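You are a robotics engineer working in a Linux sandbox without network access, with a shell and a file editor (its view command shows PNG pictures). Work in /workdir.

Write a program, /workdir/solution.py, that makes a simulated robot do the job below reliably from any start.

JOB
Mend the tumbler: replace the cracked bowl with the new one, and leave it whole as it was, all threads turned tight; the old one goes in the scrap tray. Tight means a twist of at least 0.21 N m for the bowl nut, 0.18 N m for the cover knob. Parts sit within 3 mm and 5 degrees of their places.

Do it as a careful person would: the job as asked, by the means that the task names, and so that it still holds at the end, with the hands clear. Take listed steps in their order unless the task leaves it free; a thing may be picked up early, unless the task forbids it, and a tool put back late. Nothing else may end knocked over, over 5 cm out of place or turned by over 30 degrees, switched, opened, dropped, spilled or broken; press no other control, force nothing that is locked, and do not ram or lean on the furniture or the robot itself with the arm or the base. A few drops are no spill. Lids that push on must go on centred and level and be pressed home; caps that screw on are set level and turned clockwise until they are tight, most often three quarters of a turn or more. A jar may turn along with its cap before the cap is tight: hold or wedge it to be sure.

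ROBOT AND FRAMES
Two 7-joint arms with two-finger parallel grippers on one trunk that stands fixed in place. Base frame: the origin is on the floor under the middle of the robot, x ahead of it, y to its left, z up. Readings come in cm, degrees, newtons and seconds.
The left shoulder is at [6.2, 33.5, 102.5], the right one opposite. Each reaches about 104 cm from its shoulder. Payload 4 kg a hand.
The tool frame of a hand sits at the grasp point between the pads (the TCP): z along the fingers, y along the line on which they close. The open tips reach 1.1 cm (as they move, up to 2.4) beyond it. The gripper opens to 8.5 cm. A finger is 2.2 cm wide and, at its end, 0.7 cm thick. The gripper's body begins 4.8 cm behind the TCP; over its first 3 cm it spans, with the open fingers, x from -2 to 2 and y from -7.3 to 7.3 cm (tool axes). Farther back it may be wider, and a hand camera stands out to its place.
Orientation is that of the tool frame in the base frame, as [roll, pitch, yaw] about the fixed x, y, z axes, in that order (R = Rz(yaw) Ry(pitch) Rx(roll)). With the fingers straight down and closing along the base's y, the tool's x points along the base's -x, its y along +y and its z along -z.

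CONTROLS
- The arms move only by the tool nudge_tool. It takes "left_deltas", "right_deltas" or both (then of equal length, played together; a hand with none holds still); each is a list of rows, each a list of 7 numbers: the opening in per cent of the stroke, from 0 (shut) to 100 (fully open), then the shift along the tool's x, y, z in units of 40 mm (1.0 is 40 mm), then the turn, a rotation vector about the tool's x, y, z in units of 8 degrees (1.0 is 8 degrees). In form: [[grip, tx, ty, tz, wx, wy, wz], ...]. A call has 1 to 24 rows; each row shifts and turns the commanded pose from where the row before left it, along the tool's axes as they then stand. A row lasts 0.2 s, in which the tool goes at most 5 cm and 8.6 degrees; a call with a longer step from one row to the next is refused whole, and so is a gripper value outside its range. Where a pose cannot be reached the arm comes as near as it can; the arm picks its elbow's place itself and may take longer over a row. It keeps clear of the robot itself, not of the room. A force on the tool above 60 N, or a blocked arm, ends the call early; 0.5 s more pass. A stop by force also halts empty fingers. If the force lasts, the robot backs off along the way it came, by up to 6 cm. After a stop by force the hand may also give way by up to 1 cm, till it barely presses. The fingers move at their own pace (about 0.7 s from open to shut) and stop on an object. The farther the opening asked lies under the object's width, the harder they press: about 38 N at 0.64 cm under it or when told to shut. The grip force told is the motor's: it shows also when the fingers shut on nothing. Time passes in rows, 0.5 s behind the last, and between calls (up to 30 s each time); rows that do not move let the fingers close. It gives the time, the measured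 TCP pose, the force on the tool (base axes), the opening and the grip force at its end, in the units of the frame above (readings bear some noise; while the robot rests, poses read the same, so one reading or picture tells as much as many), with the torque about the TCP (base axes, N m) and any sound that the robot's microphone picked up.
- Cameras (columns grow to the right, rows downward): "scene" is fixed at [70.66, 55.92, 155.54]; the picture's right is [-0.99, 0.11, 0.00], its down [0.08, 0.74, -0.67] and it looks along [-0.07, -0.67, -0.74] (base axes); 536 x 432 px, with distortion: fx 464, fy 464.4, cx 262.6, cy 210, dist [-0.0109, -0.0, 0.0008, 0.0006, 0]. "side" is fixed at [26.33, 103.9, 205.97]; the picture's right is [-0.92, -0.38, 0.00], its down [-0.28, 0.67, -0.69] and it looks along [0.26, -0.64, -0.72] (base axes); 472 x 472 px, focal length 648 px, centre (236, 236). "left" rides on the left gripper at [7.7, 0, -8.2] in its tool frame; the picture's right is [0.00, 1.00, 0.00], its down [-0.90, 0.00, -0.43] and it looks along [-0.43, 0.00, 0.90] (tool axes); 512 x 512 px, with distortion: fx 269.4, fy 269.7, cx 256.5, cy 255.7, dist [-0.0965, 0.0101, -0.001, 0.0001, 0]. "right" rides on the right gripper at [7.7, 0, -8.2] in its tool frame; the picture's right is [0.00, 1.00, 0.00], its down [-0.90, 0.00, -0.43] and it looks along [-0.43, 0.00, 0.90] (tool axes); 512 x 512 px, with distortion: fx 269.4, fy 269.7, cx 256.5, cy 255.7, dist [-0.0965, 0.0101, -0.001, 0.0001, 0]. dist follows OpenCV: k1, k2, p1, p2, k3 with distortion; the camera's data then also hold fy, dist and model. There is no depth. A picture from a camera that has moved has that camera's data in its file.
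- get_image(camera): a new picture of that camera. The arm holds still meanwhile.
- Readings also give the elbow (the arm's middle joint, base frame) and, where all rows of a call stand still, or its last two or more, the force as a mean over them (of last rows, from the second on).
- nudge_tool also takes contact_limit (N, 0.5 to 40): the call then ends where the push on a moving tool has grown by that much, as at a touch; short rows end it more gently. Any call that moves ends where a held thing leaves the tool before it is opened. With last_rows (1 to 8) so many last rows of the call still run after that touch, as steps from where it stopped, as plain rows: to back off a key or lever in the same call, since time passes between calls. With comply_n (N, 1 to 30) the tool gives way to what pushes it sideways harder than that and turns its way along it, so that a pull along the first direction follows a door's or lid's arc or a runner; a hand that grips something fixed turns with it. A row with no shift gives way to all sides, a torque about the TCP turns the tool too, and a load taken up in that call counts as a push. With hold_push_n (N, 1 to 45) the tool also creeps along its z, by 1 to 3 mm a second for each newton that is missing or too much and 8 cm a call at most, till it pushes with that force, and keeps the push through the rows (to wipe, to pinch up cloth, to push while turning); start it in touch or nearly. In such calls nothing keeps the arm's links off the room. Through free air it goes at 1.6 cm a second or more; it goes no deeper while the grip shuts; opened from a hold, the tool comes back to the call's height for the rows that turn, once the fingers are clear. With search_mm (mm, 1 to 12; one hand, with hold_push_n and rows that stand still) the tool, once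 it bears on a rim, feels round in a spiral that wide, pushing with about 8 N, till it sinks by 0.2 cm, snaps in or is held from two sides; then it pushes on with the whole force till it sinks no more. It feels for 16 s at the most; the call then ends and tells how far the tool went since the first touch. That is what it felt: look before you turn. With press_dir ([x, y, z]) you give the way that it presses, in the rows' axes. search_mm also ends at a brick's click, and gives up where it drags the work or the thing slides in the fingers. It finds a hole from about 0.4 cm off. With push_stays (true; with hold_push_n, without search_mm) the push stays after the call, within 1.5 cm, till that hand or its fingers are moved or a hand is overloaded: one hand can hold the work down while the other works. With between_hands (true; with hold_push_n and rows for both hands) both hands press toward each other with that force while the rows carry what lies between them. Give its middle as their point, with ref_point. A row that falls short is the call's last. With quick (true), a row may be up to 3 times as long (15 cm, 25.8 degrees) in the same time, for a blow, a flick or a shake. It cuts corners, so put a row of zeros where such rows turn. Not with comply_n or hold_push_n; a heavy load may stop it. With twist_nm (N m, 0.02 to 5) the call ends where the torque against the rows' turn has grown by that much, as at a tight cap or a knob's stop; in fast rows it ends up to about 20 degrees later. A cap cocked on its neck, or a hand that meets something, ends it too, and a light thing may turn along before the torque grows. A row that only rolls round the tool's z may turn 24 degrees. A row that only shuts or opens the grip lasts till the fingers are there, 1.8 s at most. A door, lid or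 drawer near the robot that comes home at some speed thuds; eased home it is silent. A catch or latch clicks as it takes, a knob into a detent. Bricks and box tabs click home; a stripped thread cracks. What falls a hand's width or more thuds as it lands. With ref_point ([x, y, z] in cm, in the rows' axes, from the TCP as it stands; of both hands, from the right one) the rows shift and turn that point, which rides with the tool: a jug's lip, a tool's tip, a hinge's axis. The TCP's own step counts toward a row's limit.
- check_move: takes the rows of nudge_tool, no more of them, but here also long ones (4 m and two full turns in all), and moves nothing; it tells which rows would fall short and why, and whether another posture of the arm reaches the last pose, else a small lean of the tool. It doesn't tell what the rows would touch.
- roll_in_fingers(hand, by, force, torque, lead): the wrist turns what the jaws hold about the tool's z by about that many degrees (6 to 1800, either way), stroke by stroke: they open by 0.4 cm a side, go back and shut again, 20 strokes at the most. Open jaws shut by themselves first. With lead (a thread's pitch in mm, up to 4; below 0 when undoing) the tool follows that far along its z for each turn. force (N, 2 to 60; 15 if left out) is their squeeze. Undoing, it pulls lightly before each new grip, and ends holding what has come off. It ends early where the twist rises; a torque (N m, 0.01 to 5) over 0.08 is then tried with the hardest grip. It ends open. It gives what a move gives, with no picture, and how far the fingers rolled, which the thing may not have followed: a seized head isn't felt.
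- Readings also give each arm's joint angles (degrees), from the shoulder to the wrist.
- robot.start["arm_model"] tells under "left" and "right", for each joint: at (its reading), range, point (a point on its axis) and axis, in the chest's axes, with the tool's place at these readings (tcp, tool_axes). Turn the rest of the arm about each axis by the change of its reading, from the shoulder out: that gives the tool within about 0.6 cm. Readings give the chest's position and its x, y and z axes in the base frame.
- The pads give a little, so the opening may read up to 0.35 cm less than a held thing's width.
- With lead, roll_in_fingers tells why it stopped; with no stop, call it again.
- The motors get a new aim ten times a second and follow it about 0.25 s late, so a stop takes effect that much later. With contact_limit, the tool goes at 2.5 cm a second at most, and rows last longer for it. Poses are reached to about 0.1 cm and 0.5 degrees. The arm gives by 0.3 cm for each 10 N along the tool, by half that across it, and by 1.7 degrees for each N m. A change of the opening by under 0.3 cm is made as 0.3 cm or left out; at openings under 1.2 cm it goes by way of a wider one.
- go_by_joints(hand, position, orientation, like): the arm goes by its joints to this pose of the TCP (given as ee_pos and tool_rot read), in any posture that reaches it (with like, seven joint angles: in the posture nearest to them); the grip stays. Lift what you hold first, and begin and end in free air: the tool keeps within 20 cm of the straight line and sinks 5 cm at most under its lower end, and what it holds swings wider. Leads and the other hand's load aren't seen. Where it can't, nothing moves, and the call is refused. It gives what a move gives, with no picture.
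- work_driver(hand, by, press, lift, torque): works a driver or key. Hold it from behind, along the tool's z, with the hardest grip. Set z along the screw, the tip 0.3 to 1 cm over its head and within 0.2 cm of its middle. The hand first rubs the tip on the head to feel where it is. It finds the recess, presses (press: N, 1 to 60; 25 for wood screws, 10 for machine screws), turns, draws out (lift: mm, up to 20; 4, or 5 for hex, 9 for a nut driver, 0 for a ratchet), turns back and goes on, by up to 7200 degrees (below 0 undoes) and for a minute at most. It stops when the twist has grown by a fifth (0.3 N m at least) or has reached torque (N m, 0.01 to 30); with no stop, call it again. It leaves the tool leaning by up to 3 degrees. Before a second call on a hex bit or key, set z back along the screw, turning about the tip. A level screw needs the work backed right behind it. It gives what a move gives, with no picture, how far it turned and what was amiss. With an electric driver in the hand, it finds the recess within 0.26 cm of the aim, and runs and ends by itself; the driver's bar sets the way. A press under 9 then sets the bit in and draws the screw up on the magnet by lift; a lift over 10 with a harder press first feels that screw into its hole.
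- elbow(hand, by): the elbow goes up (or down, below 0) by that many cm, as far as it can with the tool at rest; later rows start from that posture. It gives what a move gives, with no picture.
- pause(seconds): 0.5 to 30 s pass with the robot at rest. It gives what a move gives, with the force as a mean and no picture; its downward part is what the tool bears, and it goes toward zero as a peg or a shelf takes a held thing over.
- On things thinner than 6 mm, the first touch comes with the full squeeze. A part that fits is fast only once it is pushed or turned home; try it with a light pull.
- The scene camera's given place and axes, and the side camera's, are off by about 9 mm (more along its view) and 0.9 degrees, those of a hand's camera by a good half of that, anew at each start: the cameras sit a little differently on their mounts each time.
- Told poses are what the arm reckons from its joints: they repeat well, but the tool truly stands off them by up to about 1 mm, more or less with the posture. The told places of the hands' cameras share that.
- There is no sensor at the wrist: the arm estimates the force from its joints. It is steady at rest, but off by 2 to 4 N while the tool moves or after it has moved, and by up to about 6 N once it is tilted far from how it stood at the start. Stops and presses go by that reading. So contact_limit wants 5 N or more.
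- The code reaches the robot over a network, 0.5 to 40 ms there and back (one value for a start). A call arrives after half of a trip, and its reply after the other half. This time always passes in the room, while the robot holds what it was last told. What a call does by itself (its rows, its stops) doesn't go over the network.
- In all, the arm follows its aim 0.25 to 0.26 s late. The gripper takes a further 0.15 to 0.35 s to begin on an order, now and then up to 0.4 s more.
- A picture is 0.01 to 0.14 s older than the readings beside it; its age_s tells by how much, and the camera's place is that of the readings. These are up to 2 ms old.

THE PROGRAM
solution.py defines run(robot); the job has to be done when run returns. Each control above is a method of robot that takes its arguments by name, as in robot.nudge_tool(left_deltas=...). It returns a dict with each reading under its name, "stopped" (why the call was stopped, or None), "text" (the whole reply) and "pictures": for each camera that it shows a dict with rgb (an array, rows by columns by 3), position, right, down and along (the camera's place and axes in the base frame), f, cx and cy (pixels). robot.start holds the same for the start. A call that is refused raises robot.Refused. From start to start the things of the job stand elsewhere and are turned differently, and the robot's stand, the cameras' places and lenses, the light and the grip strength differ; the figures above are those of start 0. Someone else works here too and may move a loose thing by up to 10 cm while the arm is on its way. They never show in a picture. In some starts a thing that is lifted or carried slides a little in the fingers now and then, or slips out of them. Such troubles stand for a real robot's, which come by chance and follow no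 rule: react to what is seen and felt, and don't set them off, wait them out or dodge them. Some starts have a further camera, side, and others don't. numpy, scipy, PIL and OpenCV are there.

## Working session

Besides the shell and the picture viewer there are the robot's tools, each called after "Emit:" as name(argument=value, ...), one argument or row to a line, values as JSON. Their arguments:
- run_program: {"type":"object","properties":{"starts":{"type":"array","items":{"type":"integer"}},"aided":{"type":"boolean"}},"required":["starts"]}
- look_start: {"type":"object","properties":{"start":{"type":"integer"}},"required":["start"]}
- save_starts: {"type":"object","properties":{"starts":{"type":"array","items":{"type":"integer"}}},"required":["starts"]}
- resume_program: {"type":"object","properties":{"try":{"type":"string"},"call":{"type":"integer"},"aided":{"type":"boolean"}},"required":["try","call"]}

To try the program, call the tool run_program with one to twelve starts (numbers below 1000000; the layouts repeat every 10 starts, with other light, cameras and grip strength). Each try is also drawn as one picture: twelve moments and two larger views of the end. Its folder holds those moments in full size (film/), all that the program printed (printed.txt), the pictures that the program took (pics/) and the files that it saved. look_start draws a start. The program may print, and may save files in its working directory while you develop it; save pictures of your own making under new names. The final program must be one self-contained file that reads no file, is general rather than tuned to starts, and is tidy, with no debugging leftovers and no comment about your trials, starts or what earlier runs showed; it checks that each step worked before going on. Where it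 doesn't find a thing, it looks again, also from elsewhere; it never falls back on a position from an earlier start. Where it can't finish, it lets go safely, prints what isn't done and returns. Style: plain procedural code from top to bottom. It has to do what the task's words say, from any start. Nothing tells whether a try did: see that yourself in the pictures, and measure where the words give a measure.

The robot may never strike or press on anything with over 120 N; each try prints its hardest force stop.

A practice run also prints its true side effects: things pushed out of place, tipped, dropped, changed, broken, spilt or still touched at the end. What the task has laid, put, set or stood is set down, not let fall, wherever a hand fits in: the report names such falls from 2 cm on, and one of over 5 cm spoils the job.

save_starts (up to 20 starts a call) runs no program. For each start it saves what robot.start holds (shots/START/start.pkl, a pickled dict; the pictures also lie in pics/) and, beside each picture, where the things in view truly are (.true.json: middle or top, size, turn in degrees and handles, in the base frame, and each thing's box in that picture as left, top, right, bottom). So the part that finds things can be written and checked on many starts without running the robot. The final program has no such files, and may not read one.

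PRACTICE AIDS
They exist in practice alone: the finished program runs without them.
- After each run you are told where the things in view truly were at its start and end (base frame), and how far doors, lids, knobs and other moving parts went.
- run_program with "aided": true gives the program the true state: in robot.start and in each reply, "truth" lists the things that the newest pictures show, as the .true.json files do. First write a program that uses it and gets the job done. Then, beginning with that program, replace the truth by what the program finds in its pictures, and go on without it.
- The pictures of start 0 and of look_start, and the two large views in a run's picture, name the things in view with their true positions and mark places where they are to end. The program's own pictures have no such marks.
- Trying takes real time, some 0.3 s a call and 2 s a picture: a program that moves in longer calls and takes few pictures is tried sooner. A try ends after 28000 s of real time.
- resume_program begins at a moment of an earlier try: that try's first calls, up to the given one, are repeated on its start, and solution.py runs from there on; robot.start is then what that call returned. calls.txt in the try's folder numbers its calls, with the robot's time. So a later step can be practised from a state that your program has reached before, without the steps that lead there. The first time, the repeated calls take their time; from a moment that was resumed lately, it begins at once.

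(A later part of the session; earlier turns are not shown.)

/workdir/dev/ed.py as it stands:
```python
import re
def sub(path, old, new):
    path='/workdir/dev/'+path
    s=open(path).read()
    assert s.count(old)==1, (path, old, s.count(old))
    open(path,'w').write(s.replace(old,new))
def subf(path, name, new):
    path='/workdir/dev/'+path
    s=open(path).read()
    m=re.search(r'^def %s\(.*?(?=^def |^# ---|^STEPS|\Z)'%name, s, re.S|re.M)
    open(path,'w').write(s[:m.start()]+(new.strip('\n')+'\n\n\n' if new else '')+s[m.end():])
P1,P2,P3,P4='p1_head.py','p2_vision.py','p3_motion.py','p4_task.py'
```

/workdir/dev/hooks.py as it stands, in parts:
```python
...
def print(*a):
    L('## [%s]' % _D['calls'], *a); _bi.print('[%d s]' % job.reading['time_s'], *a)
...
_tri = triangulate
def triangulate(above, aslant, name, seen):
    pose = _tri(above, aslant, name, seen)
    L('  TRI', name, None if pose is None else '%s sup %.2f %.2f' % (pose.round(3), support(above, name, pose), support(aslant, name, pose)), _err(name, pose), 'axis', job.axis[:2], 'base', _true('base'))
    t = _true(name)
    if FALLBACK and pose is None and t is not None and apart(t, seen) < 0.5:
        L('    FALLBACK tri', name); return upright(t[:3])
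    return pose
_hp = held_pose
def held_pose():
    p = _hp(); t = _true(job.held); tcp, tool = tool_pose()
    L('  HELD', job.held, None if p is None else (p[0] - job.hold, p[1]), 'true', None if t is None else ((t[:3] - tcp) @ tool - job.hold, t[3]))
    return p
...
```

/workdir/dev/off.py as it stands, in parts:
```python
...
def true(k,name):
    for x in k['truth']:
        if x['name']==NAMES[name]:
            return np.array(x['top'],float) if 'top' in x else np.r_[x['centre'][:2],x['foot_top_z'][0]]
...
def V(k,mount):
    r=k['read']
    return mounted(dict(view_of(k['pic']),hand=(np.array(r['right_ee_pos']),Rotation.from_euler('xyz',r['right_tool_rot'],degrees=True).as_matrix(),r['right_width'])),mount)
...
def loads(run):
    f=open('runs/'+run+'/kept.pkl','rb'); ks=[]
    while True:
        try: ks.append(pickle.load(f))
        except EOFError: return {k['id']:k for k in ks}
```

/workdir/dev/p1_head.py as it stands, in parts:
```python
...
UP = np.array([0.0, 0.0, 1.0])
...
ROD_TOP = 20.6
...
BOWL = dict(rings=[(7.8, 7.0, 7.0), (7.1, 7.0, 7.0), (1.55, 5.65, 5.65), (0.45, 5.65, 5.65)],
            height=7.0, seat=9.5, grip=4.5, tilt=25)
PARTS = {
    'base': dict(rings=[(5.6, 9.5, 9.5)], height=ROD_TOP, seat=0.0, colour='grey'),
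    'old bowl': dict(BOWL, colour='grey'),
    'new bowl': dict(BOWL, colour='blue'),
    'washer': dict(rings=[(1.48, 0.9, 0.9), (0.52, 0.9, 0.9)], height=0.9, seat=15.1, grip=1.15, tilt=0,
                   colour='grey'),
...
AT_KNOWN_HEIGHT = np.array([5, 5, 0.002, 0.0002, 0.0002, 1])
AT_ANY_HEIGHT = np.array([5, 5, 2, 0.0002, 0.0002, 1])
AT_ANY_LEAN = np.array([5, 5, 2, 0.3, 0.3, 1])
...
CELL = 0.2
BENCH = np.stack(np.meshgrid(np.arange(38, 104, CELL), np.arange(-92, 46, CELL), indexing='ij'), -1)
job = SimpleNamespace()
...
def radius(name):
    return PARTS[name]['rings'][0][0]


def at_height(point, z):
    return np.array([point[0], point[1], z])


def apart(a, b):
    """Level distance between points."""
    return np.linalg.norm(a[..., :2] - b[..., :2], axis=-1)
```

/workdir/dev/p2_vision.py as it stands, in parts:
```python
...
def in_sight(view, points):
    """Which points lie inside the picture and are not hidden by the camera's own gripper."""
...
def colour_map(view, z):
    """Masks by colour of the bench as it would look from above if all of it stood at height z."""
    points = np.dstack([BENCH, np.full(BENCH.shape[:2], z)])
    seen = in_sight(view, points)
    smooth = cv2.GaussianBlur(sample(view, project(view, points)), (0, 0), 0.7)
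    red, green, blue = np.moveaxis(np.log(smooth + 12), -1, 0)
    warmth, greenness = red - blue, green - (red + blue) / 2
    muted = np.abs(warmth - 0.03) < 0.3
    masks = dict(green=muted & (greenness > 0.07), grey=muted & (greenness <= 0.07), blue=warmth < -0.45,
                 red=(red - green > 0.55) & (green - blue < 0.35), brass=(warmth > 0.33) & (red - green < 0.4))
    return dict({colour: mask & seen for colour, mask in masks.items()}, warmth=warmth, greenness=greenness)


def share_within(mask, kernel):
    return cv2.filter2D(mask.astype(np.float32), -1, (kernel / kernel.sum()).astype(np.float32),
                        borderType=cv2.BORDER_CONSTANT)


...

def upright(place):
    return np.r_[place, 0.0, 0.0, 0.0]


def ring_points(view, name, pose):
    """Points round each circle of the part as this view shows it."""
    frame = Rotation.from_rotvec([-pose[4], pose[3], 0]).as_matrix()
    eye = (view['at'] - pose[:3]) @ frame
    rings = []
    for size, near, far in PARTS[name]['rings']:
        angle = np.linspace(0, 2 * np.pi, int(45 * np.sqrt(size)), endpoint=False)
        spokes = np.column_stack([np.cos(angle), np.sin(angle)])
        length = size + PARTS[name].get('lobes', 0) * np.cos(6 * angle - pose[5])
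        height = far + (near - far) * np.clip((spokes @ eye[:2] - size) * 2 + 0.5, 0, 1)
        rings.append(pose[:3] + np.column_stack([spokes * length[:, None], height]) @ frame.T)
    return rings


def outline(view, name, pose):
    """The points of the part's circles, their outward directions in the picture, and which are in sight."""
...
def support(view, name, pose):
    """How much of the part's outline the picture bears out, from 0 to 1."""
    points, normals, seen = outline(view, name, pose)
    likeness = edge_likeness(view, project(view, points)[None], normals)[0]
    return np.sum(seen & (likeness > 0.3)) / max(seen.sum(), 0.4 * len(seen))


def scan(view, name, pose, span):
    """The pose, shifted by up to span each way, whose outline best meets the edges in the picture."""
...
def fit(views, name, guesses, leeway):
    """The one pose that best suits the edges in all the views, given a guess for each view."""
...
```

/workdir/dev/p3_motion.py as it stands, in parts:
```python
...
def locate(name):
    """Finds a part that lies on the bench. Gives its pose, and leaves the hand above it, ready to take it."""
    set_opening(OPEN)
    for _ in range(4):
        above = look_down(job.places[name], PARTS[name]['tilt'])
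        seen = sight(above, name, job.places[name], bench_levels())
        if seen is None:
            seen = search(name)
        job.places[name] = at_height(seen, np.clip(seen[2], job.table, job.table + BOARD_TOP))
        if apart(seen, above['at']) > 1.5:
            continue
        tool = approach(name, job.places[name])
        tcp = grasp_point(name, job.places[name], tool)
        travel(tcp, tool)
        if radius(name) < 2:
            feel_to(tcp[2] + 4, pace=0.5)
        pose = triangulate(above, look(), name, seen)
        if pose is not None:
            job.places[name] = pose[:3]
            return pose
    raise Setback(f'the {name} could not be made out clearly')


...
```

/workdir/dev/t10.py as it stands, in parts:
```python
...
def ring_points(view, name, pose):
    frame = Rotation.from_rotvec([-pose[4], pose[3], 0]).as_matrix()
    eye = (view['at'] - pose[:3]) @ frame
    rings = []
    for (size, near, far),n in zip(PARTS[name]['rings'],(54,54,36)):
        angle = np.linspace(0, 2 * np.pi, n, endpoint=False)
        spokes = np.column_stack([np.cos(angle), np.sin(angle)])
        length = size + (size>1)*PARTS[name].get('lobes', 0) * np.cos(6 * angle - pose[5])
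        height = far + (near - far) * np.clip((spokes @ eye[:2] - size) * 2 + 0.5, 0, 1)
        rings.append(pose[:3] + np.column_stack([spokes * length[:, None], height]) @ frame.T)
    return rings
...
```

View /workdir/v/a.png

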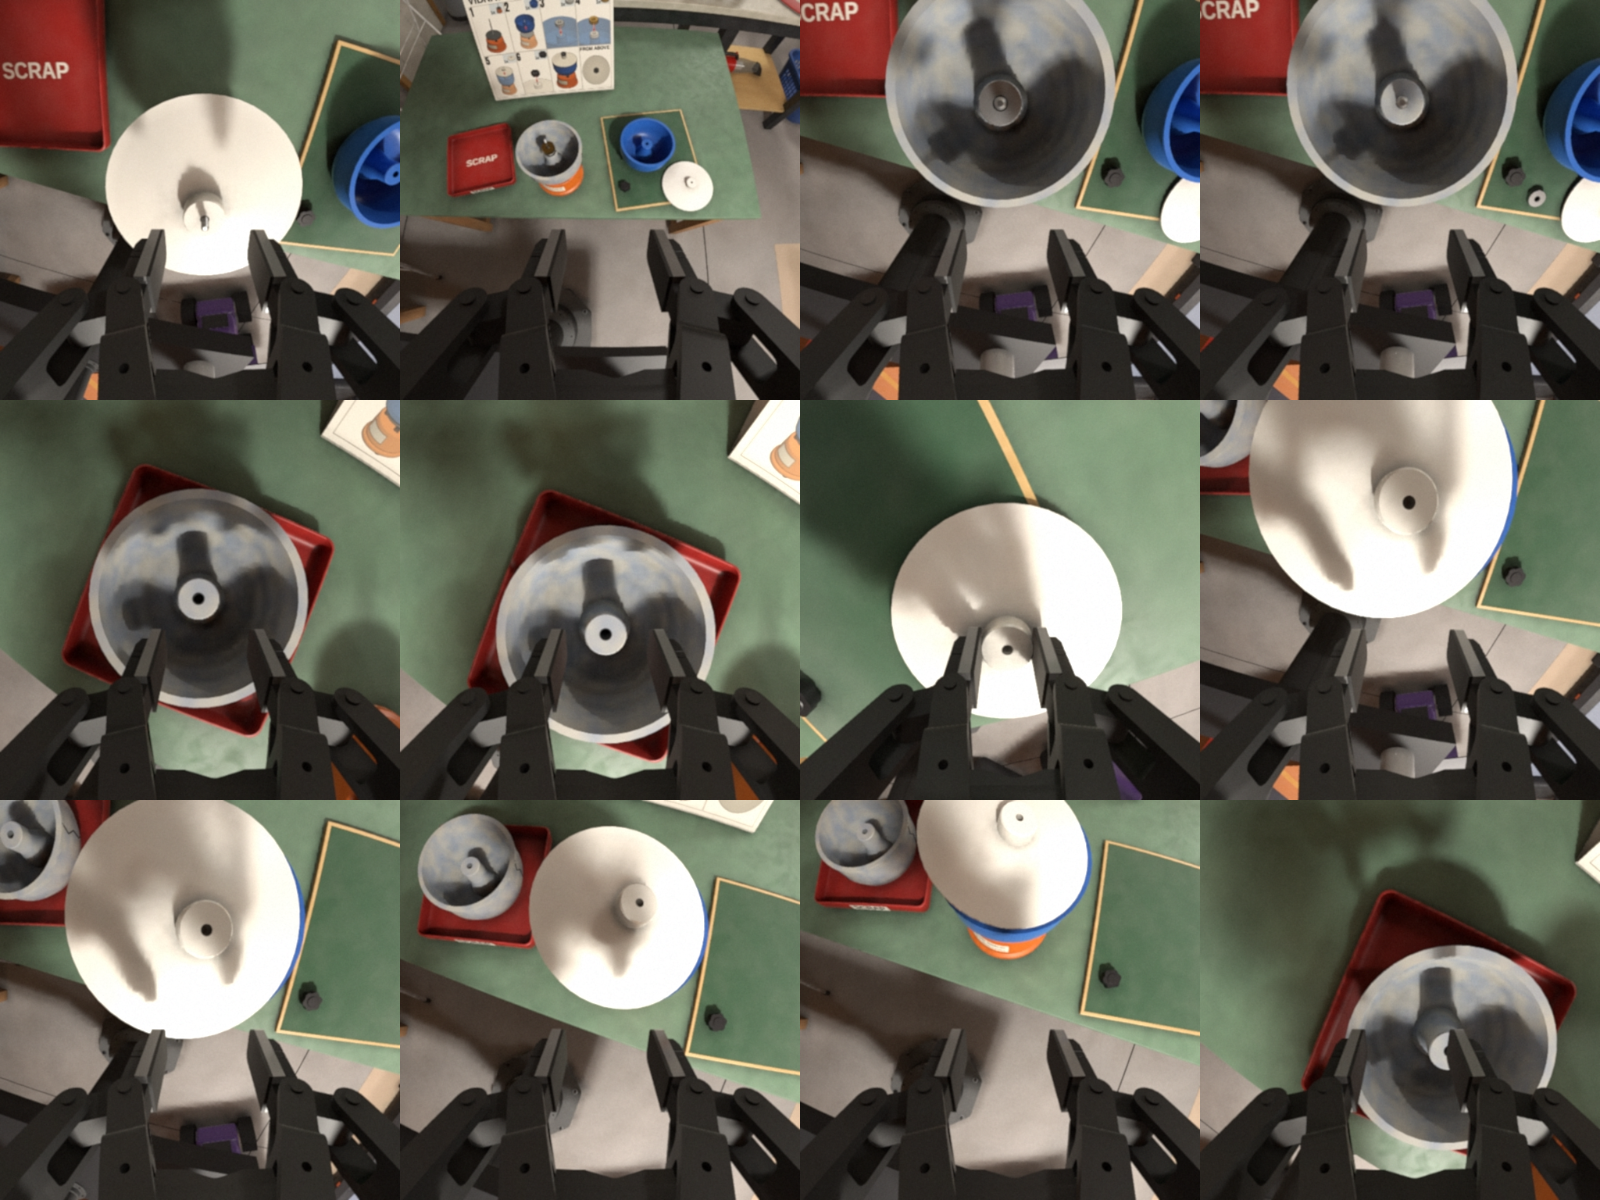

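```bash
cd /workdir && mkdir -p dev/bak1 && cp dev/p?_*.py dev/bak1/ && cat > /tmp/e.py <<'E'
exec(open('/workdir/dev/ed.py').read())
sub(P2,"""    return dict({colour: mask & seen for colour, mask in masks.items()}, warmth=warmth, greenness=greenness)
""","""    return dict({colour: mask & seen for colour, mask in masks.items()},
                warmth=warmth, greenness=greenness, picture=smooth, seen=seen)
""")
subf(P2,'patches','''
def circles(view, name, lowest, highest):
    """Places between two heights where the picture has a circle of the part's size and colour, best first."""
    rim, eye = PARTS[name]['rings'][0][2], view['at']
    plane = lowest + rim
    colours = colour_map(view, plane)
    down, across = np.gradient(colours['picture'], axis=(0, 1))
    edges = np.sum((down + 1j * across) ** 2, -1) / (np.sum(down ** 2 + across ** 2, -1) + 20) * colours['seen']
    largest = radius(name) * (eye[2] - plane) / max(eye[2] - highest - rim, 9)
    found = []
    for size in np.arange(radius(name), max(largest, radius(name)) + CELL / 2, CELL):
        steps = CELL * np.arange(-int(size / CELL) - 2, int(size / CELL) + 3)
        spokes = steps[:, None] + 1j * steps
        ring, twice = np.abs(np.abs(spokes) - size) < 0.7 * CELL, 2 * np.angle(spokes)
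        score = share_within(edges.real, ring, np.cos(twice)) + share_within(edges.imag, ring, np.sin(twice))
        score *= share_within(colours[PARTS[name]['colour']], np.abs(spokes) < size)
        for cell in map(tuple, np.argwhere(score >= np.maximum(cv2.dilate(score, np.ones((9, 9))), 0.15))):
            found.append((score[cell], eye + (at_height(BENCH[cell], plane) - eye) * radius(name) / size - rim * UP))
    return [place for _, place in sorted(found, key=lambda pair: -pair[0])[:10]]
''')
subf(P2,'share_within','''
def share_within(values, region, weights=1.0):
    """For each point of the bench, the mean of the values in this region round it."""
    return cv2.filter2D(values.astype(np.float32), -1, (weights * region / region.sum()).astype(np.float32),
                        borderType=cv2.BORDER_CONSTANT)
''')
E
python3 /tmp/e.py && cat > dev/t13.py <<'E'
exec(open('dev/off.py').read())
import glob
# survey views: cover (first picture) and new bowl
for run in sorted(glob.glob('runs/009_*')+glob.glob('runs/011_*')):
    ks=loads(run[5:]); k=ks[1]; job.table=74.0
    v=V(k,k['mount']); t0=time.time()
    c=circles(v,'cover',74+15.9,74+15.9); b=circles(v,'new bowl',74.9,74.9)
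    print(run,'cover',[(p-true(k,'cover'))[:2].round(1) for p in c[:3]],'bowl',[(p-true(k,'new bowl'))[:2].round(1) for p in b[:3]],'%.1f'%(time.time()-t0))
E
python3 dev/t13.py
```

```text
runs/009_start20 cover [array([0.6, 0.4]), array([22.2,  6. ]), array([19.4, -1.4])] bowl [array([0.3, 0.1]), array([3.5, 3.9]), array([3.9, 1.1])] 0.6
runs/009_start21 cover [array([-0.2,  0.8]), array([ 14.6, -17. ]), array([15.8, -8.2])] bowl [array([-0.8,  0.6]), array([2.6, 5. ])] 0.4
runs/009_start22 cover [array([ 0. , -0.2]), array([24.4, -6.8]), array([23.8, -8.4])] bowl [array([ 0.3, -0.3]), array([2.1, 3.1])] 0.4
runs/009_start23 cover [array([0., 0.]), array([ 16.8, -12.8]), array([15.6, -5.8])] bowl [array([-0.2, -0.5]), array([3. , 3.3])] 0.4
runs/011_start22 cover [array([ 0. , -0.2]), array([23.8, -7. ]), array([24. ,  0.2])] bowl [array([ 0.3, -0.3]), array([2.1, 3.1]), array([-0.3, -3.9])] 0.5
runs/011_start24 cover [array([ 0.2, -0.6]), array([20.4, -7. ]), array([17. ,  7.6])] bowl [array([ 0.5, -0.3]), array([3.5, 2.9]), array([-3.1, -0.5])] 0.5
runs/011_start25 cover [array([-0.6,  0.8]), array([ 21. , -13.4]), array([21.4, -6. ])] bowl [array([-1.1,  0.1]), array([1.7, 5.5])] 0.5
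runs/011_start26 cover [array([-0.7, -0.3]), array([ 21.3, -12.5]), array([20.3, -5.3])] bowl [array([-0.7,  0.5]), array([1.7, 4.5])] 0.5
runs/011_start27 cover [array([ 0.1, -0.7]), array([ 20.3, -14.1]), array([20.1, -5.5])] bowl [array([-0.2, -0.9]), array([3. , 2.5]), array([-4.2,  0.1])] 0.5
runs/011_start28 cover [array([-0.3,  0.1]), array([ 21.5, -15.7]), array([21.1, -8.5])] bowl [array([-0.2, -0.1]), array([2.2, 3.9])] 0.5
runs/011_start29 cover [array([0.1, 0.5]), array([ 22.3, -17.3]), array([ 20.7, -18.5])] bowl [array([-0.4,  0.2]), array([2.4, 4.8])] 0.4
runs/011_start30 cover [array([-1.2, -0.1]), array([19.2,  5.3]), array([ 14.8, -10.9])] bowl [array([-1.3,  0.4]), array([1.7, 3.8]), array([-4.9, -0.2])] 0.5
runs/011_start31 cover [array([ 0.4, -0.9]), array([ 15.4, -17.9]), array([ 16.2, -10.1])] bowl [array([ 0.6, -0.6]), array([3.8, 3.8]), array([-3. ,  0.6])] 0.5
runs/011_start32 cover [array([0.4, 1.6]), array([24.2, -5.2]), array([25.8, -4.2])] bowl [array([0.7, 1.5]), array([2.5, 5.1]), array([ 2.1, -2.1])] 0.5
runs/011_start33 cover [array([0.6, 0.4]), array([ 17.4, -12.6]), array([16.2, -5.4])] bowl [array([0.2, 0. ]), array([3.6, 3.8])] 0.4
runs/011_start34 cover [array([-0.6, -0.3]), array([19.4, -6.7]), array([15.8,  7.9])] bowl [array([-0.3, -0.1]), array([2.9, 3.1]), array([-3.9, -0.3])] 0.5
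```

```bash
cd /workdir && cat > /tmp/e.py <<'E'
exec(open('/workdir/dev/ed.py').read())
subf(P2,'upright','''
def upright(place):
    return np.r_[place, 0.0, 0.0, 0.0]


def axes_of(pose):
    return Rotation.from_rotvec([-pose[4], pose[3], 0]).as_matrix()


def leanings(name, pose):
    """The pose itself and then, for a large part, others that lean every way about the middle of its rim."""
    poses = [pose]
    for lean in (0.2, 0.45) if radius(name) > 2 else ():
        for angle in np.radians(np.arange(0, 360, 45)):
            other = np.r_[pose[:3], lean * np.cos(angle), lean * np.sin(angle), 0]
            other[:3] += PARTS[name]['rings'][0][2] * (axes_of(pose) - axes_of(other))[:, 2]
            poses.append(other)
    return poses
''')
sub(P2,"    frame = Rotation.from_rotvec([-pose[4], pose[3], 0]).as_matrix()\n    eye =","    frame = axes_of(pose)\n    eye =")
subf(P2,'match','''
def match(view, name, guess, span, leeway=AT_KNOWN_HEIGHT):
    """The pose of the part if the view shows it within span of this pose, else None."""
    pose = fit([view], name, [scan(view, name, guess, span)], leeway)
    if name == 'cover':
        as_bowl = np.r_[pose[:3] - (BOWL['height'] - PARTS[name]['rings'][0][2]) * axes_of(pose)[:, 2], pose[3:]]
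        if support(view, 'old bowl', as_bowl) > 0.62:
            return None
    return pose if support(view, name, pose) > 0.55 else None


def best_of(views, name, poses):
    """Of these poses, the first that the views bear out clearly, or else the best that they bear out at all."""
    best, found = 0.5, None
    for pose in poses:
        borne = 0 if pose is None else min(support(view, name, pose) for view in views)
        if borne > best:
            best, found = borne, pose
        if borne > 0.75:
            break
    return found


def freedom(name):
    return AT_ANY_LEAN if radius(name) > 2 else AT_ANY_HEIGHT
''')
subf(P2,'sight','''
def sight(view, name, expected, lowest, highest):
    """The pose of the part: where it is expected, or else anywhere in the view between these heights."""
    others = [job.axis, *(place for other, place in job.places.items() if other != name)]

    def poses():
        yield match(view, name, upright(expected), 0.7, AT_ANY_HEIGHT)
        places = [place for place in circles(view, name, lowest, highest)
                  if radius(name) > 2 or all(apart(place, other) > 2 for other in others)]
        for place in places:
            yield match(view, name, upright(place), 0.5, AT_ANY_HEIGHT)
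        for place in places[:2]:
            for guess in leanings(name, upright(place))[1:]:
                yield match(view, name, guess, 1.5, AT_ANY_LEAN)

    return best_of([view], name, poses())
''')
subf(P2,'triangulate','''
def triangulate(above, aslant, name, seen):
    """The pose of a part that was seen from above, with its height and lean from a second view, or None."""
    def poses():
        for guess in leanings(name, seen):
            first = guess if guess is seen else match(above, name, guess, 1.5, AT_ANY_HEIGHT)
            second = None if first is None else match(aslant, name, first, 1.0)
            yield None if second is None else fit([above, aslant], name, [first, second], freedom(name))

    return best_of([above, aslant], name, poses())
''')
E
python3 /tmp/e.py && cat > dev/t14.py <<'E'
exec(open('dev/off.py').read())
ks=loads('009_start22'); job.axis=np.array([66.44,-14.55,74]); job.places={}
vs={}
for i in (54,55,56,57,58,59,60,61):
    k=ks[i]; v=vs[i]=V(k,k['mount']); t0=time.time()
    c=circles(v,'cover',74,74+21)
    t1=time.time()
    p=sight(v,'cover',job.axis,74,95)
    print(i,[x.round(1) for x in c[:2]],p,None if p is None else support(v,'cover',p),'%.1f %.1f'%(t1-t0,time.time()-t1))
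    vs[i,0]=p
for a,b in ((55,56),(54,56),(55,57)):
    t0=time.time()
    p=triangulate(vs[a],vs[b],'cover',vs[a,0]); print(a,b,p,None if p is None else (np.degrees(np.hypot(*p[3:5])),p[:3]+1.8*axes_of(p)[:,2],support(vs[a],'cover',p),support(vs[b],'cover',p)),time.time()-t0)
E
python3 dev/t14.py
```

```text
54 [array([ 66.1, -13.2,  91.7]), array([ 66.1, -13.3,  91.9])] [ 66.12  -13.184  91.75   -0.      0.      0.   ] 0.8434782608695652 10.3 10.3
55 [array([ 66.2, -13.3,  91.8]), array([ 66.2, -13.2,  91.6])] [ 66.191 -13.218  91.762  -0.      0.      0.   ] 0.8396946564885496 10.8 11.5
56 [array([72.4, 12.7, 79.3]), array([72. , 12.1, 80. ])] [72.37  12.845 79.159  0.     0.     0.   ] 0.78 11.7 9.6
57 [array([72.4, 13.6, 78.7]), array([72. , 13. , 79.3])] [72.496 12.831 79.4    0.    -0.     0.   ] 0.75 8.9 11.0
58 [array([72.3, 11. , 78.2]), array([72.5, 10.9, 77.9])] [72.028 11.133 78.388 -0.123  0.285  0.   ] 0.7848101265822784 7.4 8.1
59 [array([71.5, 11.5, 80.6]), array([72.4, 11.4, 78.7])] [72.083 11.424 78.795 -0.     0.     0.   ] 0.7846153846153846 8.3 8.6
60 [array([71.4, 11.3, 80.5]), array([71.3, 11.4, 79.2])] [72.166 11.275 80.596  0.204 -0.012  0.   ] 0.8467741935483871 6.8 7.5
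61 [array([71.5, 11.3, 80.6]), array([71.5, 11.3, 80. ])] [72.08  11.648 79.264  0.    -0.     0.   ] 0.8066666666666666 8.2 9.4
55 56 [ 66.32  -14.017  91.785   0.038  -0.23    0.   ] (np.float64(13.332872223815512), array([ 66.388, -14.426,  93.537]), np.float64(0.9922480620155039), np.float64(1.0)) 0.1578047275543213
54 56 [ 66.315 -14.025  91.792   0.038  -0.228   0.   ] (np.float64(13.236123145076743), array([ 66.382, -14.432,  93.545]), np.float64(0.9827586206896551), np.float64(1.0)) 0.15677380561828613
55 57 [ 66.304 -14.023  91.781   0.034  -0.233   0.   ] (np.float64(13.518280468587058), array([ 66.364, -14.439,  93.531]), np.float64(0.9534883720930233), np.float64(1.0)) 1.8530097007751465
```

```bash
cd /workdir && cat > /tmp/e.py <<'E'
exec(open('/workdir/dev/ed.py').read())
subf(P2,'match','''
def match(view, name, guess, span, leeway=AT_KNOWN_HEIGHT):
    """The pose of the part if the view shows it within span of this pose, else None.

    A bowl's rim is as wide as the cover, but shows as two circles.
    """
    pose = fit([view], name, [scan(view, name, guess, span)], leeway)
    for scale in (0.91, 1.1) if name == 'cover' else ():
        if support(view, name, np.r_[view['at'] + scale * (pose[:3] - view['at']), pose[3:]]) > 0.45:
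            return None
    return pose if support(view, name, pose) > 0.55 else None
''')
E
python3 /tmp/e.py && nproc && cat > dev/t15.py <<'E'
exec(open('dev/off.py').read())
run=sys.argv[1]
ks=loads(run); known={}
for i,k in ks.items():
    for n in PARTS:
        try: t=true(k,n)
        except Exception: t=None
        if t is not None: known[n]=t
    if k['camera']!='right' or k['held'] or 'look_down' not in k['tag'] or i<8: continue
    if i%3 and not(54<=i<=61 and run.endswith('22')): continue
    v=V(k,k['mount']); job.axis=known['base']; job.places={n:p for n,p in known.items() if n!='base' and apart(p,job.axis)>1}
    out=[]
    for n in ('knob','nut','washer','cover'):
        p=sight(v,n,job.axis+[-30,0,0],74,74+ROD_TOP)
        t=known.get(n)
        vis=t is not None and in_sight(v,t[None]+[0,0,1])[0] and (apart(t,job.axis)>1 or n=='cover')
        if p is None: out.append(n+(':MISS %.0f'%apart(t,v['at']) if vis else ':-'))
        elif t is not None and np.linalg.norm(np.cross(p[:3]-t,(t-v['at'])/np.linalg.norm(t-v['at'])))<1.2: out.append(n+':ok%.2f dz%.1f'%(support(v,n,p),p[2]-t[2]))
        else: out.append(n+':FALSE%.2f %s'%(support(v,n,p),p[:3].round(1)))
    print(run[-2:],i,k['step'],out,flush=True)
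E
for r in 20 21 22 23; do OMP_NUM_THREADS=1 timeout 550 python3 dev/t15.py 009_start$r > /tmp/o$r.txt 2>&1 & done; wait; cat /tmp/o2[0-3].txt | cut -c1-190
```

```text
2
20 9 take_off knob ['knob:-', 'nut:-', 'washer:-', 'cover:ok0.79 dz0.1']
20 12 take_off knob ['knob:FALSE0.66 [ 64.9 -18.6  71.9]', 'nut:-', 'washer:-', 'cover:ok0.82 dz0.1']
20 15 take_off cover ['knob:-', 'nut:-', 'washer:-', 'cover:ok1.00 dz0.1']
20 18 take_off nut ['knob:FALSE0.64 [63.  -9.4 85.5]', 'nut:-', 'washer:-', 'cover:FALSE0.68 [ 68.5 -13.7  89.7]']
20 21 take_off washer ['knob:FALSE0.81 [ 52.5 -24.7  74.6]', 'nut:MISS 20', 'washer:-', 'cover:FALSE0.63 [ 67.4 -12.6  89.9]']
20 24 take_off old bowl ['knob:FALSE0.80 [ 52.3 -24.8  74.3]', 'nut:FALSE0.58 [ 53.3 -24.2  73.3]', 'washer:-', 'cover:FALSE0.63 [ 68.  -13.1  89. ]']
20 30 put_on new bowl ['knob:ok0.90 dz0.1', 'nut:-', 'washer:FALSE0.57 [ 71.9 -41.8  80.8]', 'cover:ok0.88 dz0.3']
20 36 put_on washer ['knob:-', 'nut:-', 'washer:ok1.00 dz-0.4', 'cover:ok1.00 dz0.1']
20 42 put_on nut ['knob:-', 'nut:ok0.94 dz-0.2', 'washer:-', 'cover:-']
20 48 put_on nut ['knob:-', 'nut:-', 'washer:FALSE0.57 [ 62.2 -45.6  81.9]', 'cover:ok1.00 dz0.3']
20 54 put_on cover ['knob:-', 'nut:-', 'washer:-', 'cover:ok0.99 dz0.1']
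20 60 put_on knob ['knob:-', 'nut:-', 'washer:-', 'cover:ok0.79 dz0.1']
20 63 scrap old bowl ['knob:FALSE0.61 [66.5 17.2 76.4]', 'nut:-', 'washer:-', 'cover:FALSE0.77 [63.  13.9 80.6]']
21 9 take_off knob ['knob:-', 'nut:-', 'washer:-', 'cover:ok0.79 dz-0.2']
21 12 take_off cover ['knob:MISS 19', 'nut:-', 'washer:-', 'cover:ok0.98 dz-0.1']
21 15 take_off nut ['knob:FALSE0.58 [65.3 -8.1 86.2]', 'nut:-', 'washer:FALSE0.60 [ 70.  -30.   82.6]', 'cover:ok1.00 dz-0.0']
21 18 take_off washer ['knob:MISS 19', 'nut:ok0.98 dz-0.3', 'washer:-', 'cover:ok1.00 dz-0.0']
21 21 take_off old bowl ['knob:MISS 19', 'nut:ok0.95 dz-0.3', 'washer:-', 'cover:ok1.00 dz0.1']
21 27 put_on new bowl ['knob:-', 'nut:-', 'washer:ok0.92 dz-0.3', 'cover:ok1.00 dz-0.1']
21 33 put_on washer ['knob:-', 'nut:-', 'washer:ok0.98 dz-0.3', 'cover:ok1.00 dz-0.1']
21 39 put_on nut ['knob:MISS 21', 'nut:ok0.88 dz-0.3', 'washer:-', 'cover:-']
21 45 put_on cover ['knob:-', 'nut:-', 'washer:-', 'cover:ok1.00 dz-0.0']
21 51 put_on knob ['knob:ok0.94 dz-0.1', 'nut:-', 'washer:-', 'cover:-']
21 63 put_on knob ['knob:ok0.94 dz-0.0', 'nut:-', 'washer:-', 'cover:-']
22 9 take_off knob ['knob:FALSE0.56 [ 49.4 -15.4  74.2]', 'nut:-', 'washer:FALSE0.57 [ 49.5 -15.4  75. ]', 'cover:ok0.81 dz0.1']
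22 12 take_off cover ['knob:ok0.74 dz0.2', 'nut:-', 'washer:-', 'cover:ok0.97 dz0.1']
22 15 take_off nut ['knob:ok0.77 dz0.3', 'nut:-', 'washer:FALSE0.62 [ 49.9 -15.3  75.5]', 'cover:FALSE0.67 [ 66.2 -14.2  89. ]']
22 18 take_off washer ['knob:ok0.75 dz0.2', 'nut:-', 'washer:-', 'cover:FALSE0.68 [ 66.2 -14.2  89. ]']
22 21 take_off old bowl ['knob:FALSE0.78 [ 60.1 -40.   74.3]', 'nut:-', 'washer:ok1.00 dz-0.2', 'cover:FALSE0.72 [ 66.2 -14.2  89. ]']
22 27 put_on new bowl ['knob:-', 'nut:-', 'washer:-', 'cover:-']
22 33 put_on washer ['knob:ok0.62 dz0.0', 'nut:-', 'washer:ok0.91 dz-0.0', 'cover:ok1.00 dz0.0']
22 39 put_on nut ['knob:-', 'nut:ok0.99 dz-0.2', 'washer:FALSE0.57 [ 62.4 -54.1  78.5]', 'cover:ok1.00 dz0.1']
22 45 put_on nut ['knob:ok0.82 dz-0.1', 'nut:-', 'washer:FALSE0.58 [ 50.1 -15.3  75.7]', 'cover:FALSE0.59 [ 46.  -24.7  74.2]']
22 51 put_on cover ['knob:ok0.83 dz-0.1', 'nut:-', 'washer:FALSE0.67 [ 62.7 -39.9  80.6]', 'cover:ok1.00 dz0.1']
22 54 put_on cover ['knob:ok0.86 dz0.0', 'nut:-', 'washer:-', 'cover:FALSE0.84 [ 66.1 -13.2  91.8]']
22 55 put_on cover ['knob:ok0.83 dz-0.0', 'nut:-', 'washer:FALSE0.95 [71.5 11.6 78.8]', 'cover:FALSE0.84 [ 66.2 -13.2  91.8]']
22 56 put_on cover ['knob:ok0.88 dz-0.3', 'nut:-', 'washer:FALSE0.83 [71.  10.3 80.2]', 'cover:FALSE0.78 [72.4 12.8 79.2]']
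23 9 take_off knob ['knob:-', 'nut:-', 'washer:-', 'cover:ok0.80 dz0.0']
23 12 take_off cover ['knob:-', 'nut:-', 'washer:-', 'cover:ok0.99 dz0.0']
23 15 take_off nut ['knob:FALSE0.58 [64.7 -7.1 85.4]', 'nut:-', 'washer:FALSE0.66 [ 76.3 -31.9  76.4]', 'cover:ok0.84 dz0.0']
23 18 take_off washer ['knob:FALSE0.58 [ 76.1 -31.6  76.2]', 'nut:-', 'washer:FALSE0.71 [ 76.2 -31.8  76.6]', 'cover:ok0.86 dz0.0']
23 21 take_off old bowl ['knob:-', 'nut:-', 'washer:FALSE0.71 [ 76.2 -31.8  76.5]', 'cover:ok0.81 dz0.0']
23 27 put_on new bowl ['knob:ok0.94 dz0.0', 'nut:ok0.89 dz-0.1', 'washer:-', 'cover:ok1.00 dz0.0']
23 33 put_on washer ['knob:ok0.91 dz0.0', 'nut:-', 'washer:ok1.00 dz-0.5', 'cover:-']
23 39 put_on nut ['knob:ok0.88 dz0.1', 'nut:ok0.90 dz-0.2', 'washer:-', 'cover:ok1.00 dz-0.1']
23 45 put_on nut ['knob:-', 'nut:-', 'washer:FALSE0.67 [ 76.3 -32.   76.2]', 'cover:ok0.81 dz0.0']
23 51 put_on cover ['knob:-', 'nut:-', 'washer:-', 'cover:ok0.97 dz-0.0']
23 57 put_on knob ['knob:ok0.91 dz-0.0', 'nut:-', 'washer:-', 'cover:-']
23 69 put_on knob ['knob:ok0.87 dz-0.1', 'nut:-', 'washer:-', 'cover:-']
```

```bash
cd /workdir && cat > /tmp/e.py <<'E'
exec(open('/workdir/dev/ed.py').read())
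subf(P2,'match','''
def match(view, name, guess, span, leeway=AT_KNOWN_HEIGHT):
    """The pose of the part if the view shows it within span of this pose, else None."""
    pose = fit([view], name, [scan(view, name, guess, span)], leeway)
    if support(view, name, pose) < 0.55 or (name == 'cover' and is_bowl(view, pose)):
        return None
    return pose


def is_bowl(view, pose):
    """Whether what was taken for the cover is in truth the rim of a bowl, which is as wide."""
    ray = pose[:3] + PARTS['cover']['rings'][0][2] * UP - view['at']
    guesses = (upright(view['at'] + scale * ray - BOWL['height'] * UP) for scale in (1.0, 0.96, 0.91))
    return any(match(view, 'old bowl', guess, 0.5, AT_ANY_HEIGHT) is not None for guess in guesses)
''')
E
python3 /tmp/e.py && cat > dev/t16.py <<'E'
exec(open('dev/off.py').read())
def bowlness(view,pose):
    ray = pose[:3] + 0.85 * UP - view['at']
    return [round(support(view,'old bowl',fit([view],'old bowl',[scan(view,'old bowl',upright(view['at']+s*ray-7*UP),0.5)],AT_ANY_HEIGHT)),2) for s in (1,.96,.91)]
T=[];F=[]
for run in sys.argv[1:]:
    ks=loads(run)
    for i,k in ks.items():
        if k['camera']!='right' or i<8 or (i%2 and i>30): continue
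        v=V(k,k['mount'])
        for n in ('cover','old bowl','new bowl'):
            t=true(k,n)
            if t is None or apart(t,v['at'])>16: continue
            if n!='cover' and true(k,'cover') is not None and apart(true(k,'cover'),t)<3: continue
            for s in ((1,) if n=='cover' else (1,1.04,1.1)):
                g=t if n=='cover' else v['at']+s*(t+7*UP-v['at'])-0.85*UP
                p=fit([v],'cover',[scan(v,'cover',upright(g),0.7)],AT_ANY_HEIGHT)
                if support(v,'cover',p)>0.55:
                    b=max(bowlness(v,p)); (T if n=='cover' else F).append(b)
                    if (b>0.5)==(n=='cover') or abs(b-0.55)<0.07: print(run,i,n,s,k['tag'][-25:],'%.2f'%support(v,'cover',p),b)
print('true',len(T),np.percentile(T,[0,50,90,100]),'false',len(F),np.percentile(F,[0,10,50,100]))
E
(OMP_NUM_THREADS=1 timeout 500 python3 dev/t16.py 009_start20 009_start21 > /tmp/o1.txt 2>&1 &  OMP_NUM_THREADS=1 timeout 500 python3 dev/t16.py 009_start22 009_start23 > /tmp/o2.txt 2>&1; wait); tail -n 22 /tmp/o1.txt /tmp/o2.txt | cut -c1-150
```

```text
==> /tmp/o1.txt <==
009_start20 15 cover 1 take_off/on_rod/look_down 1.00 0.54
009_start20 36 cover 1 pick_up/locate/look_down 1.00 0.53
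009_start20 50 cover 1 pick_up/locate/look_down 1.00 0.64
009_start20 54 cover 1 put_on/on_rod/look_down 0.99 0.56
009_start21 12 cover 1 take_off/on_rod/look_down 0.98 0.51
009_start21 46 cover 1 e_onto_rod/pick_up/locate 0.99 0.55
true 24 [0.39  0.455 0.547 0.64 ] false 88 [0.76  0.787 0.91  1.   ]

==> /tmp/o2.txt <==
009_start22 10 cover 1 persist/take_off/on_rod 0.81 0.53
009_start22 12 cover 1 take_off/on_rod/look_down 0.97 0.5
009_start22 13 cover 1 persist/take_off/on_rod 0.91 0.51
009_start22 52 cover 1 e_onto_rod/pick_up/locate 1.00 0.52
009_start23 12 cover 1 take_off/on_rod/look_down 0.99 0.49
009_start23 13 cover 1 persist/take_off/on_rod 0.90 0.49
009_start23 52 cover 1 persist/put_on/on_rod 0.92 0.52
009_start23 72 cover 1 o_rod/held_pose/held_pose 0.85 0.49
true 20 [0.4  0.48 0.52 0.53] false 189 [0.73 0.8  0.92 0.98]
```

```bash
cd /workdir && cat > /tmp/e.py <<'E'
exec(open('/workdir/dev/ed.py').read())
subf(P2,'match','''
def match(view, name, guess, span, leeway=AT_KNOWN_HEIGHT, least=0.55):
    """The pose of the part if the view shows it within span of this pose, else None."""
    pose = fit([view], name, [scan(view, name, guess, span)], leeway)
    return pose if support(view, name, pose) > least else None
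''')
subf(P2,'is_bowl','''
def mistaken(view, name, pose):
    """Whether what was taken for this part is another: a bowl for the cover, a part's middle for a small part."""
    ray = pose[:3] + PARTS[name]['rings'][0][2] * UP - view['at']
    if name == 'cover':
        guesses = (upright(view['at'] + scale * ray - BOWL['height'] * UP) for scale in (1.0, 0.96, 0.91))
        return any(match(view, 'old bowl', guess, 0.5, AT_ANY_HEIGHT, least=0.69) is not None for guess in guesses)
    known = {**{part: job.axis + PARTS[part]['seat'] * UP for part in job.stack[1:]}, **job.places}
    middles = [place + PARTS[part]['rings'][-1][2] * UP for part, place in known.items() if part != name]
    return radius(name) < 2 and any(np.linalg.norm(np.cross(middle - view['at'], ray)) < 1.5 * np.linalg.norm(ray)
                                    for middle in middles + job.false_leads)
''')
subf(P2,'sight','''
def sight(view, name, expected, lowest, highest):
    """The pose of the part: where it is expected, or else anywhere in the view between these heights."""
    def poses():
        yield match(view, name, upright(expected), 0.7, AT_ANY_HEIGHT)
        guesses = [upright(place) for place in circles(view, name, lowest, highest)]
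        for guess in guesses + [other for guess in guesses[:2] for other in leanings(name, guess)[1:]]:
            pose = match(view, name, guess, 0.5 + 3 * np.hypot(*guess[3:5]), AT_ANY_HEIGHT, least=0.65)
            yield None if pose is None or mistaken(view, name, pose) else pose

    return best_of([view], name, poses())
''')
subf(P2,'circles','''
def circles(view, name, lowest, highest):
    """Places between two heights where the picture has circles of the part's size and colour, best first.

    On the map of the lowest height, a part that stands higher only looks larger.
    """
    rim, eye = PARTS[name]['rings'][0][2], view['at']
    plane = lowest + rim
    colours = colour_map(view, plane)
    down, across = np.gradient(colours['picture'], axis=(0, 1))
    edges = np.sum((down + 1j * across) ** 2, -1) / (np.sum(down ** 2 + across ** 2, -1) + 20) * colours['seen']
    step = CELL / max(radius(name), 3) * 1.3
    scales = np.exp(np.arange(0, max(np.log((eye[2] - plane) / max(eye[2] - highest - rim, 9)), 0) + step / 2, step))
    scores = []
    for scale in scales:
        steps = CELL / scale * np.arange(-int(scale * radius(name) / CELL) - 3, int(scale * radius(name) / CELL) + 4)
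        spokes = steps[:, None] + 1j * steps
        rings = np.any([np.abs(np.abs(spokes) - size) < 0.14 for size, _, far in PARTS[name]['rings'] if far == rim], 0)
        roundness = sum(mean_within(part(edges), rings, part(np.exp(2j * np.angle(spokes)))) for part in (np.real, np.imag))
        scores.append(roundness * mean_within(colours[PARTS[name]['colour']], np.abs(spokes) < radius(name)))
    score, scale = np.max(scores, 0), scales[np.argmax(scores, 0)]
    found = []
    while len(found) < 6 and score.max() > 0.12:
        cell = np.unravel_index(np.argmax(score), score.shape)
        found.append(eye + (at_height(BENCH[cell], plane) - eye) / scale[cell] - rim * UP)
        score[apart(BENCH, BENCH[cell]) < 2] = 0
    return found
''')
s=open('/workdir/dev/'+P2).read().replace('share_within','mean_within'); open('/workdir/dev/'+P2,'w').write(s)
E
python3 /tmp/e.py && python3 - <<'E'
s=open('/workdir/dev/t15.py').read()
s=s.replace("    out=[]\n","    out=[]; job.false_leads=[]; job.stack=['base']+[n for n,p in known.items() if n!='base' and apart(p,job.axis)<=1]\n    if 'old bowl' in job.places and job.places['old bowl'][2]>76: job.places['old bowl'][2]=74.4\n")
s=s.replace("if i%3 and not(54<=i<=61 and run.endswith('22')): continue","if i%6 and not(54<=i<=61 and run.endswith('22')): continue")
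s=s.replace("<1.2: out","<(1.2 if n!='cover' else 2): out").replace("out,flush","out,'%.0f'%time.process_time(),flush")
open('/workdir/dev/t15.py','w').write(s)
E
for r in 20 21 22 23; do OMP_NUM_THREADS=1 timeout 570 python3 dev/t15.py 009_start$r > /tmp/o$r.txt 2>&1 & done; wait; cat /tmp/o2[0-3].txt | cut -c1-170 | tr -d "'"
```

```text
20 12 take_off knob [knob:FALSE0.66 [ 64.9 -18.6  71.9], nut:-, washer:-, cover:ok0.82 dz0.1] 20
20 18 take_off nut [knob:-, nut:-, washer:-, cover:MISS 40] 40
20 24 take_off old bowl [knob:-, nut:MISS 20, washer:-, cover:MISS 40] 59
20 30 put_on new bowl [knob:ok0.90 dz0.1, nut:-, washer:-, cover:ok0.88 dz0.3] 71
20 36 put_on washer [knob:-, nut:-, washer:ok1.00 dz-0.4, cover:ok1.00 dz0.1] 81
20 42 put_on nut [knob:-, nut:ok0.94 dz-0.2, washer:-, cover:-] 94
20 48 put_on nut [knob:-, nut:-, washer:-, cover:ok1.00 dz0.3] 111
20 54 put_on cover [knob:-, nut:-, washer:-, cover:ok0.99 dz0.1] 130
20 60 put_on knob [knob:-, nut:-, washer:-, cover:ok0.79 dz0.1] 147
21 12 take_off cover [knob:ok0.71 dz0.0, nut:-, washer:-, cover:ok0.98 dz-0.1] 19
21 18 take_off washer [knob:MISS 19, nut:ok0.98 dz-0.3, washer:-, cover:ok1.00 dz-0.0] 36
22 12 take_off cover [knob:ok0.74 dz0.2, nut:-, washer:-, cover:ok0.97 dz0.1] 19
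22 18 take_off washer [knob:ok0.75 dz0.2, nut:-, washer:-, cover:-] 40
22 54 put_on cover [knob:ok0.86 dz0.0, nut:-, washer:-, cover:ok0.82 dz2.5] 53
22 55 put_on cover [knob:ok0.83 dz-0.0, nut:-, washer:-, cover:ok0.84 dz2.5] 66
22 56 put_on cover [knob:ok0.88 dz-0.3, nut:-, washer:-, cover:ok0.79 dz2.7] 82
22 57 put_on cover [knob:ok0.86 dz-0.2, nut:-, washer:-, cover:MISS 14] 97
22 58 put_on cover [knob:-, nut:-, washer:-, cover:FALSE0.69 [72.3 10.8 78.4]] 117
22 59 put_on cover [knob:FALSE0.66 [69.9 13.1 94.8], nut:FALSE0.67 [89.7  8.3 82.9], washer:-, cover:FALSE0.73 [72.6 11.8 80.3]] 139
22 60 put_on cover [knob:-, nut:-, washer:-, cover:FALSE0.66 [70.6 12.1 80.4]] 157
22 61 put_on cover [knob:-, nut:FALSE0.67 [88.5  6.8 83.7], washer:-, cover:FALSE0.69 [71.7 10.9 73.2]] 172
22 66 put_on cover [knob:-, nut:-, washer:-, cover:FALSE0.67 [71.4 12.3 80.5]] 187
22 72 put_on cover [knob:-, nut:-, washer:-, cover:-] 200
22 78 put_on cover [knob:-, nut:-, washer:-, cover:-] 213
22 84 put_on cover [knob:-, nut:-, washer:-, cover:FALSE0.71 [71.4 12.2 80.6]] 227
22 90 put_on cover [knob:-, nut:-, washer:-, cover:FALSE0.70 [71.4 12.2 80.5]] 245
22 96 put_on cover [knob:-, nut:-, washer:-, cover:FALSE0.66 [71.4 12.3 80.5]] 267
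22 102 put_on cover [knob:-, nut:-, washer:-, cover:-] 286
22 108 put_on cover [knob:-, nut:-, washer:-, cover:-] 305
23 12 take_off cover [knob:-, nut:-, washer:-, cover:ok0.99 dz0.0] 20
23 18 take_off washer [knob:-, nut:-, washer:-, cover:ok0.86 dz0.0] 35
```

```bash
cd /workdir && cat > /tmp/e.py <<'E'
exec(open('/workdir/dev/ed.py').read())
subf(P2,'mistaken','''
def mistaken(view, name, pose):
    """Whether what was taken for this part is another: a bowl for the cover, a part's middle for a small part."""
    ray = pose[:3] + PARTS[name]['rings'][0][2] * UP - view['at']
    for part, place in {**{part: job.axis + PARTS[part]['seat'] * UP for part in job.stack[1:]}, **job.places}.items():
        aside = np.linalg.norm(np.cross(place + PARTS[part]['rings'][-1][2] * UP - view['at'], ray / np.linalg.norm(ray)))
        if part != name and radius(name) < 2 and aside < 1.5:
            return True
        if name == 'cover' and part == 'old bowl' and aside < 5:
            return match(view, part, upright(place), 1.0, AT_ANY_HEIGHT, least=0.69) is not None
    return False
''')
subf(P2,'sight','''
def sight(view, name, expected, lowest, highest):
    """The pose of the part: where it is expected, or else anywhere in the view between these heights."""
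    def poses():
        yield match(view, name, upright(expected), 0.7, AT_ANY_HEIGHT)
        guesses = [upright(place) for place in circles(view, name, lowest, highest)]
        for guess in guesses + [other for guess in guesses[:2] for other in leanings(name, guess)[1:]]:
            leans = guess[3:5].any()
            pose = match(view, name, guess, 1.5 if leans else 0.5, AT_ANY_LEAN if leans else AT_ANY_HEIGHT, least=0.68)
            yield None if pose is None or mistaken(view, name, pose) else pose

    return best_of([view], name, poses())
''')
E
python3 /tmp/e.py && sed -i "s/if i%6 and not/if (i%6 or i>66) and not/" dev/t15.py && for r in 20 22; do OMP_NUM_THREADS=1 timeout 570 python3 dev/t15.py 009_start$r > /tmp/o$r.txt 2>&1 & done; wait; cat /tmp/o2[02].txt | cut -c1-170 | tr -d "'"
```

```text
20 12 take_off knob [knob:-, nut:-, washer:-, cover:ok0.82 dz0.1] 16
20 18 take_off nut [knob:-, nut:-, washer:-, cover:MISS 40] 42
20 24 take_off old bowl [knob:-, nut:MISS 20, washer:-, cover:MISS 40] 62
20 30 put_on new bowl [knob:ok0.90 dz0.1, nut:-, washer:-, cover:ok0.88 dz0.3] 72
20 36 put_on washer [knob:-, nut:-, washer:ok1.00 dz-0.4, cover:ok1.00 dz0.1] 82
20 42 put_on nut [knob:-, nut:ok0.94 dz-0.2, washer:-, cover:-] 98
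20 48 put_on nut [knob:-, nut:-, washer:-, cover:ok1.00 dz0.3] 113
20 54 put_on cover [knob:-, nut:-, washer:-, cover:ok0.99 dz0.1] 127
20 60 put_on knob [knob:-, nut:-, washer:-, cover:ok0.79 dz0.1] 140
22 12 take_off cover [knob:ok0.74 dz0.2, nut:-, washer:-, cover:ok0.97 dz0.1] 20
22 18 take_off washer [knob:ok0.75 dz0.2, nut:-, washer:-, cover:-] 42
22 54 put_on cover [knob:ok0.86 dz0.0, nut:-, washer:-, cover:ok0.82 dz2.5] 59
22 55 put_on cover [knob:ok0.83 dz-0.0, nut:-, washer:-, cover:ok0.84 dz2.5] 76
22 56 put_on cover [knob:ok0.88 dz-0.3, nut:-, washer:-, cover:ok0.79 dz2.7] 92
22 57 put_on cover [knob:ok0.86 dz-0.2, nut:-, washer:-, cover:MISS 14] 106
22 58 put_on cover [knob:-, nut:-, washer:-, cover:-] 124
22 59 put_on cover [knob:-, nut:-, washer:-, cover:-] 140
22 60 put_on cover [knob:-, nut:-, washer:-, cover:-] 159
22 61 put_on cover [knob:-, nut:-, washer:-, cover:-] 175
22 66 put_on cover [knob:-, nut:-, washer:-, cover:-] 196
```

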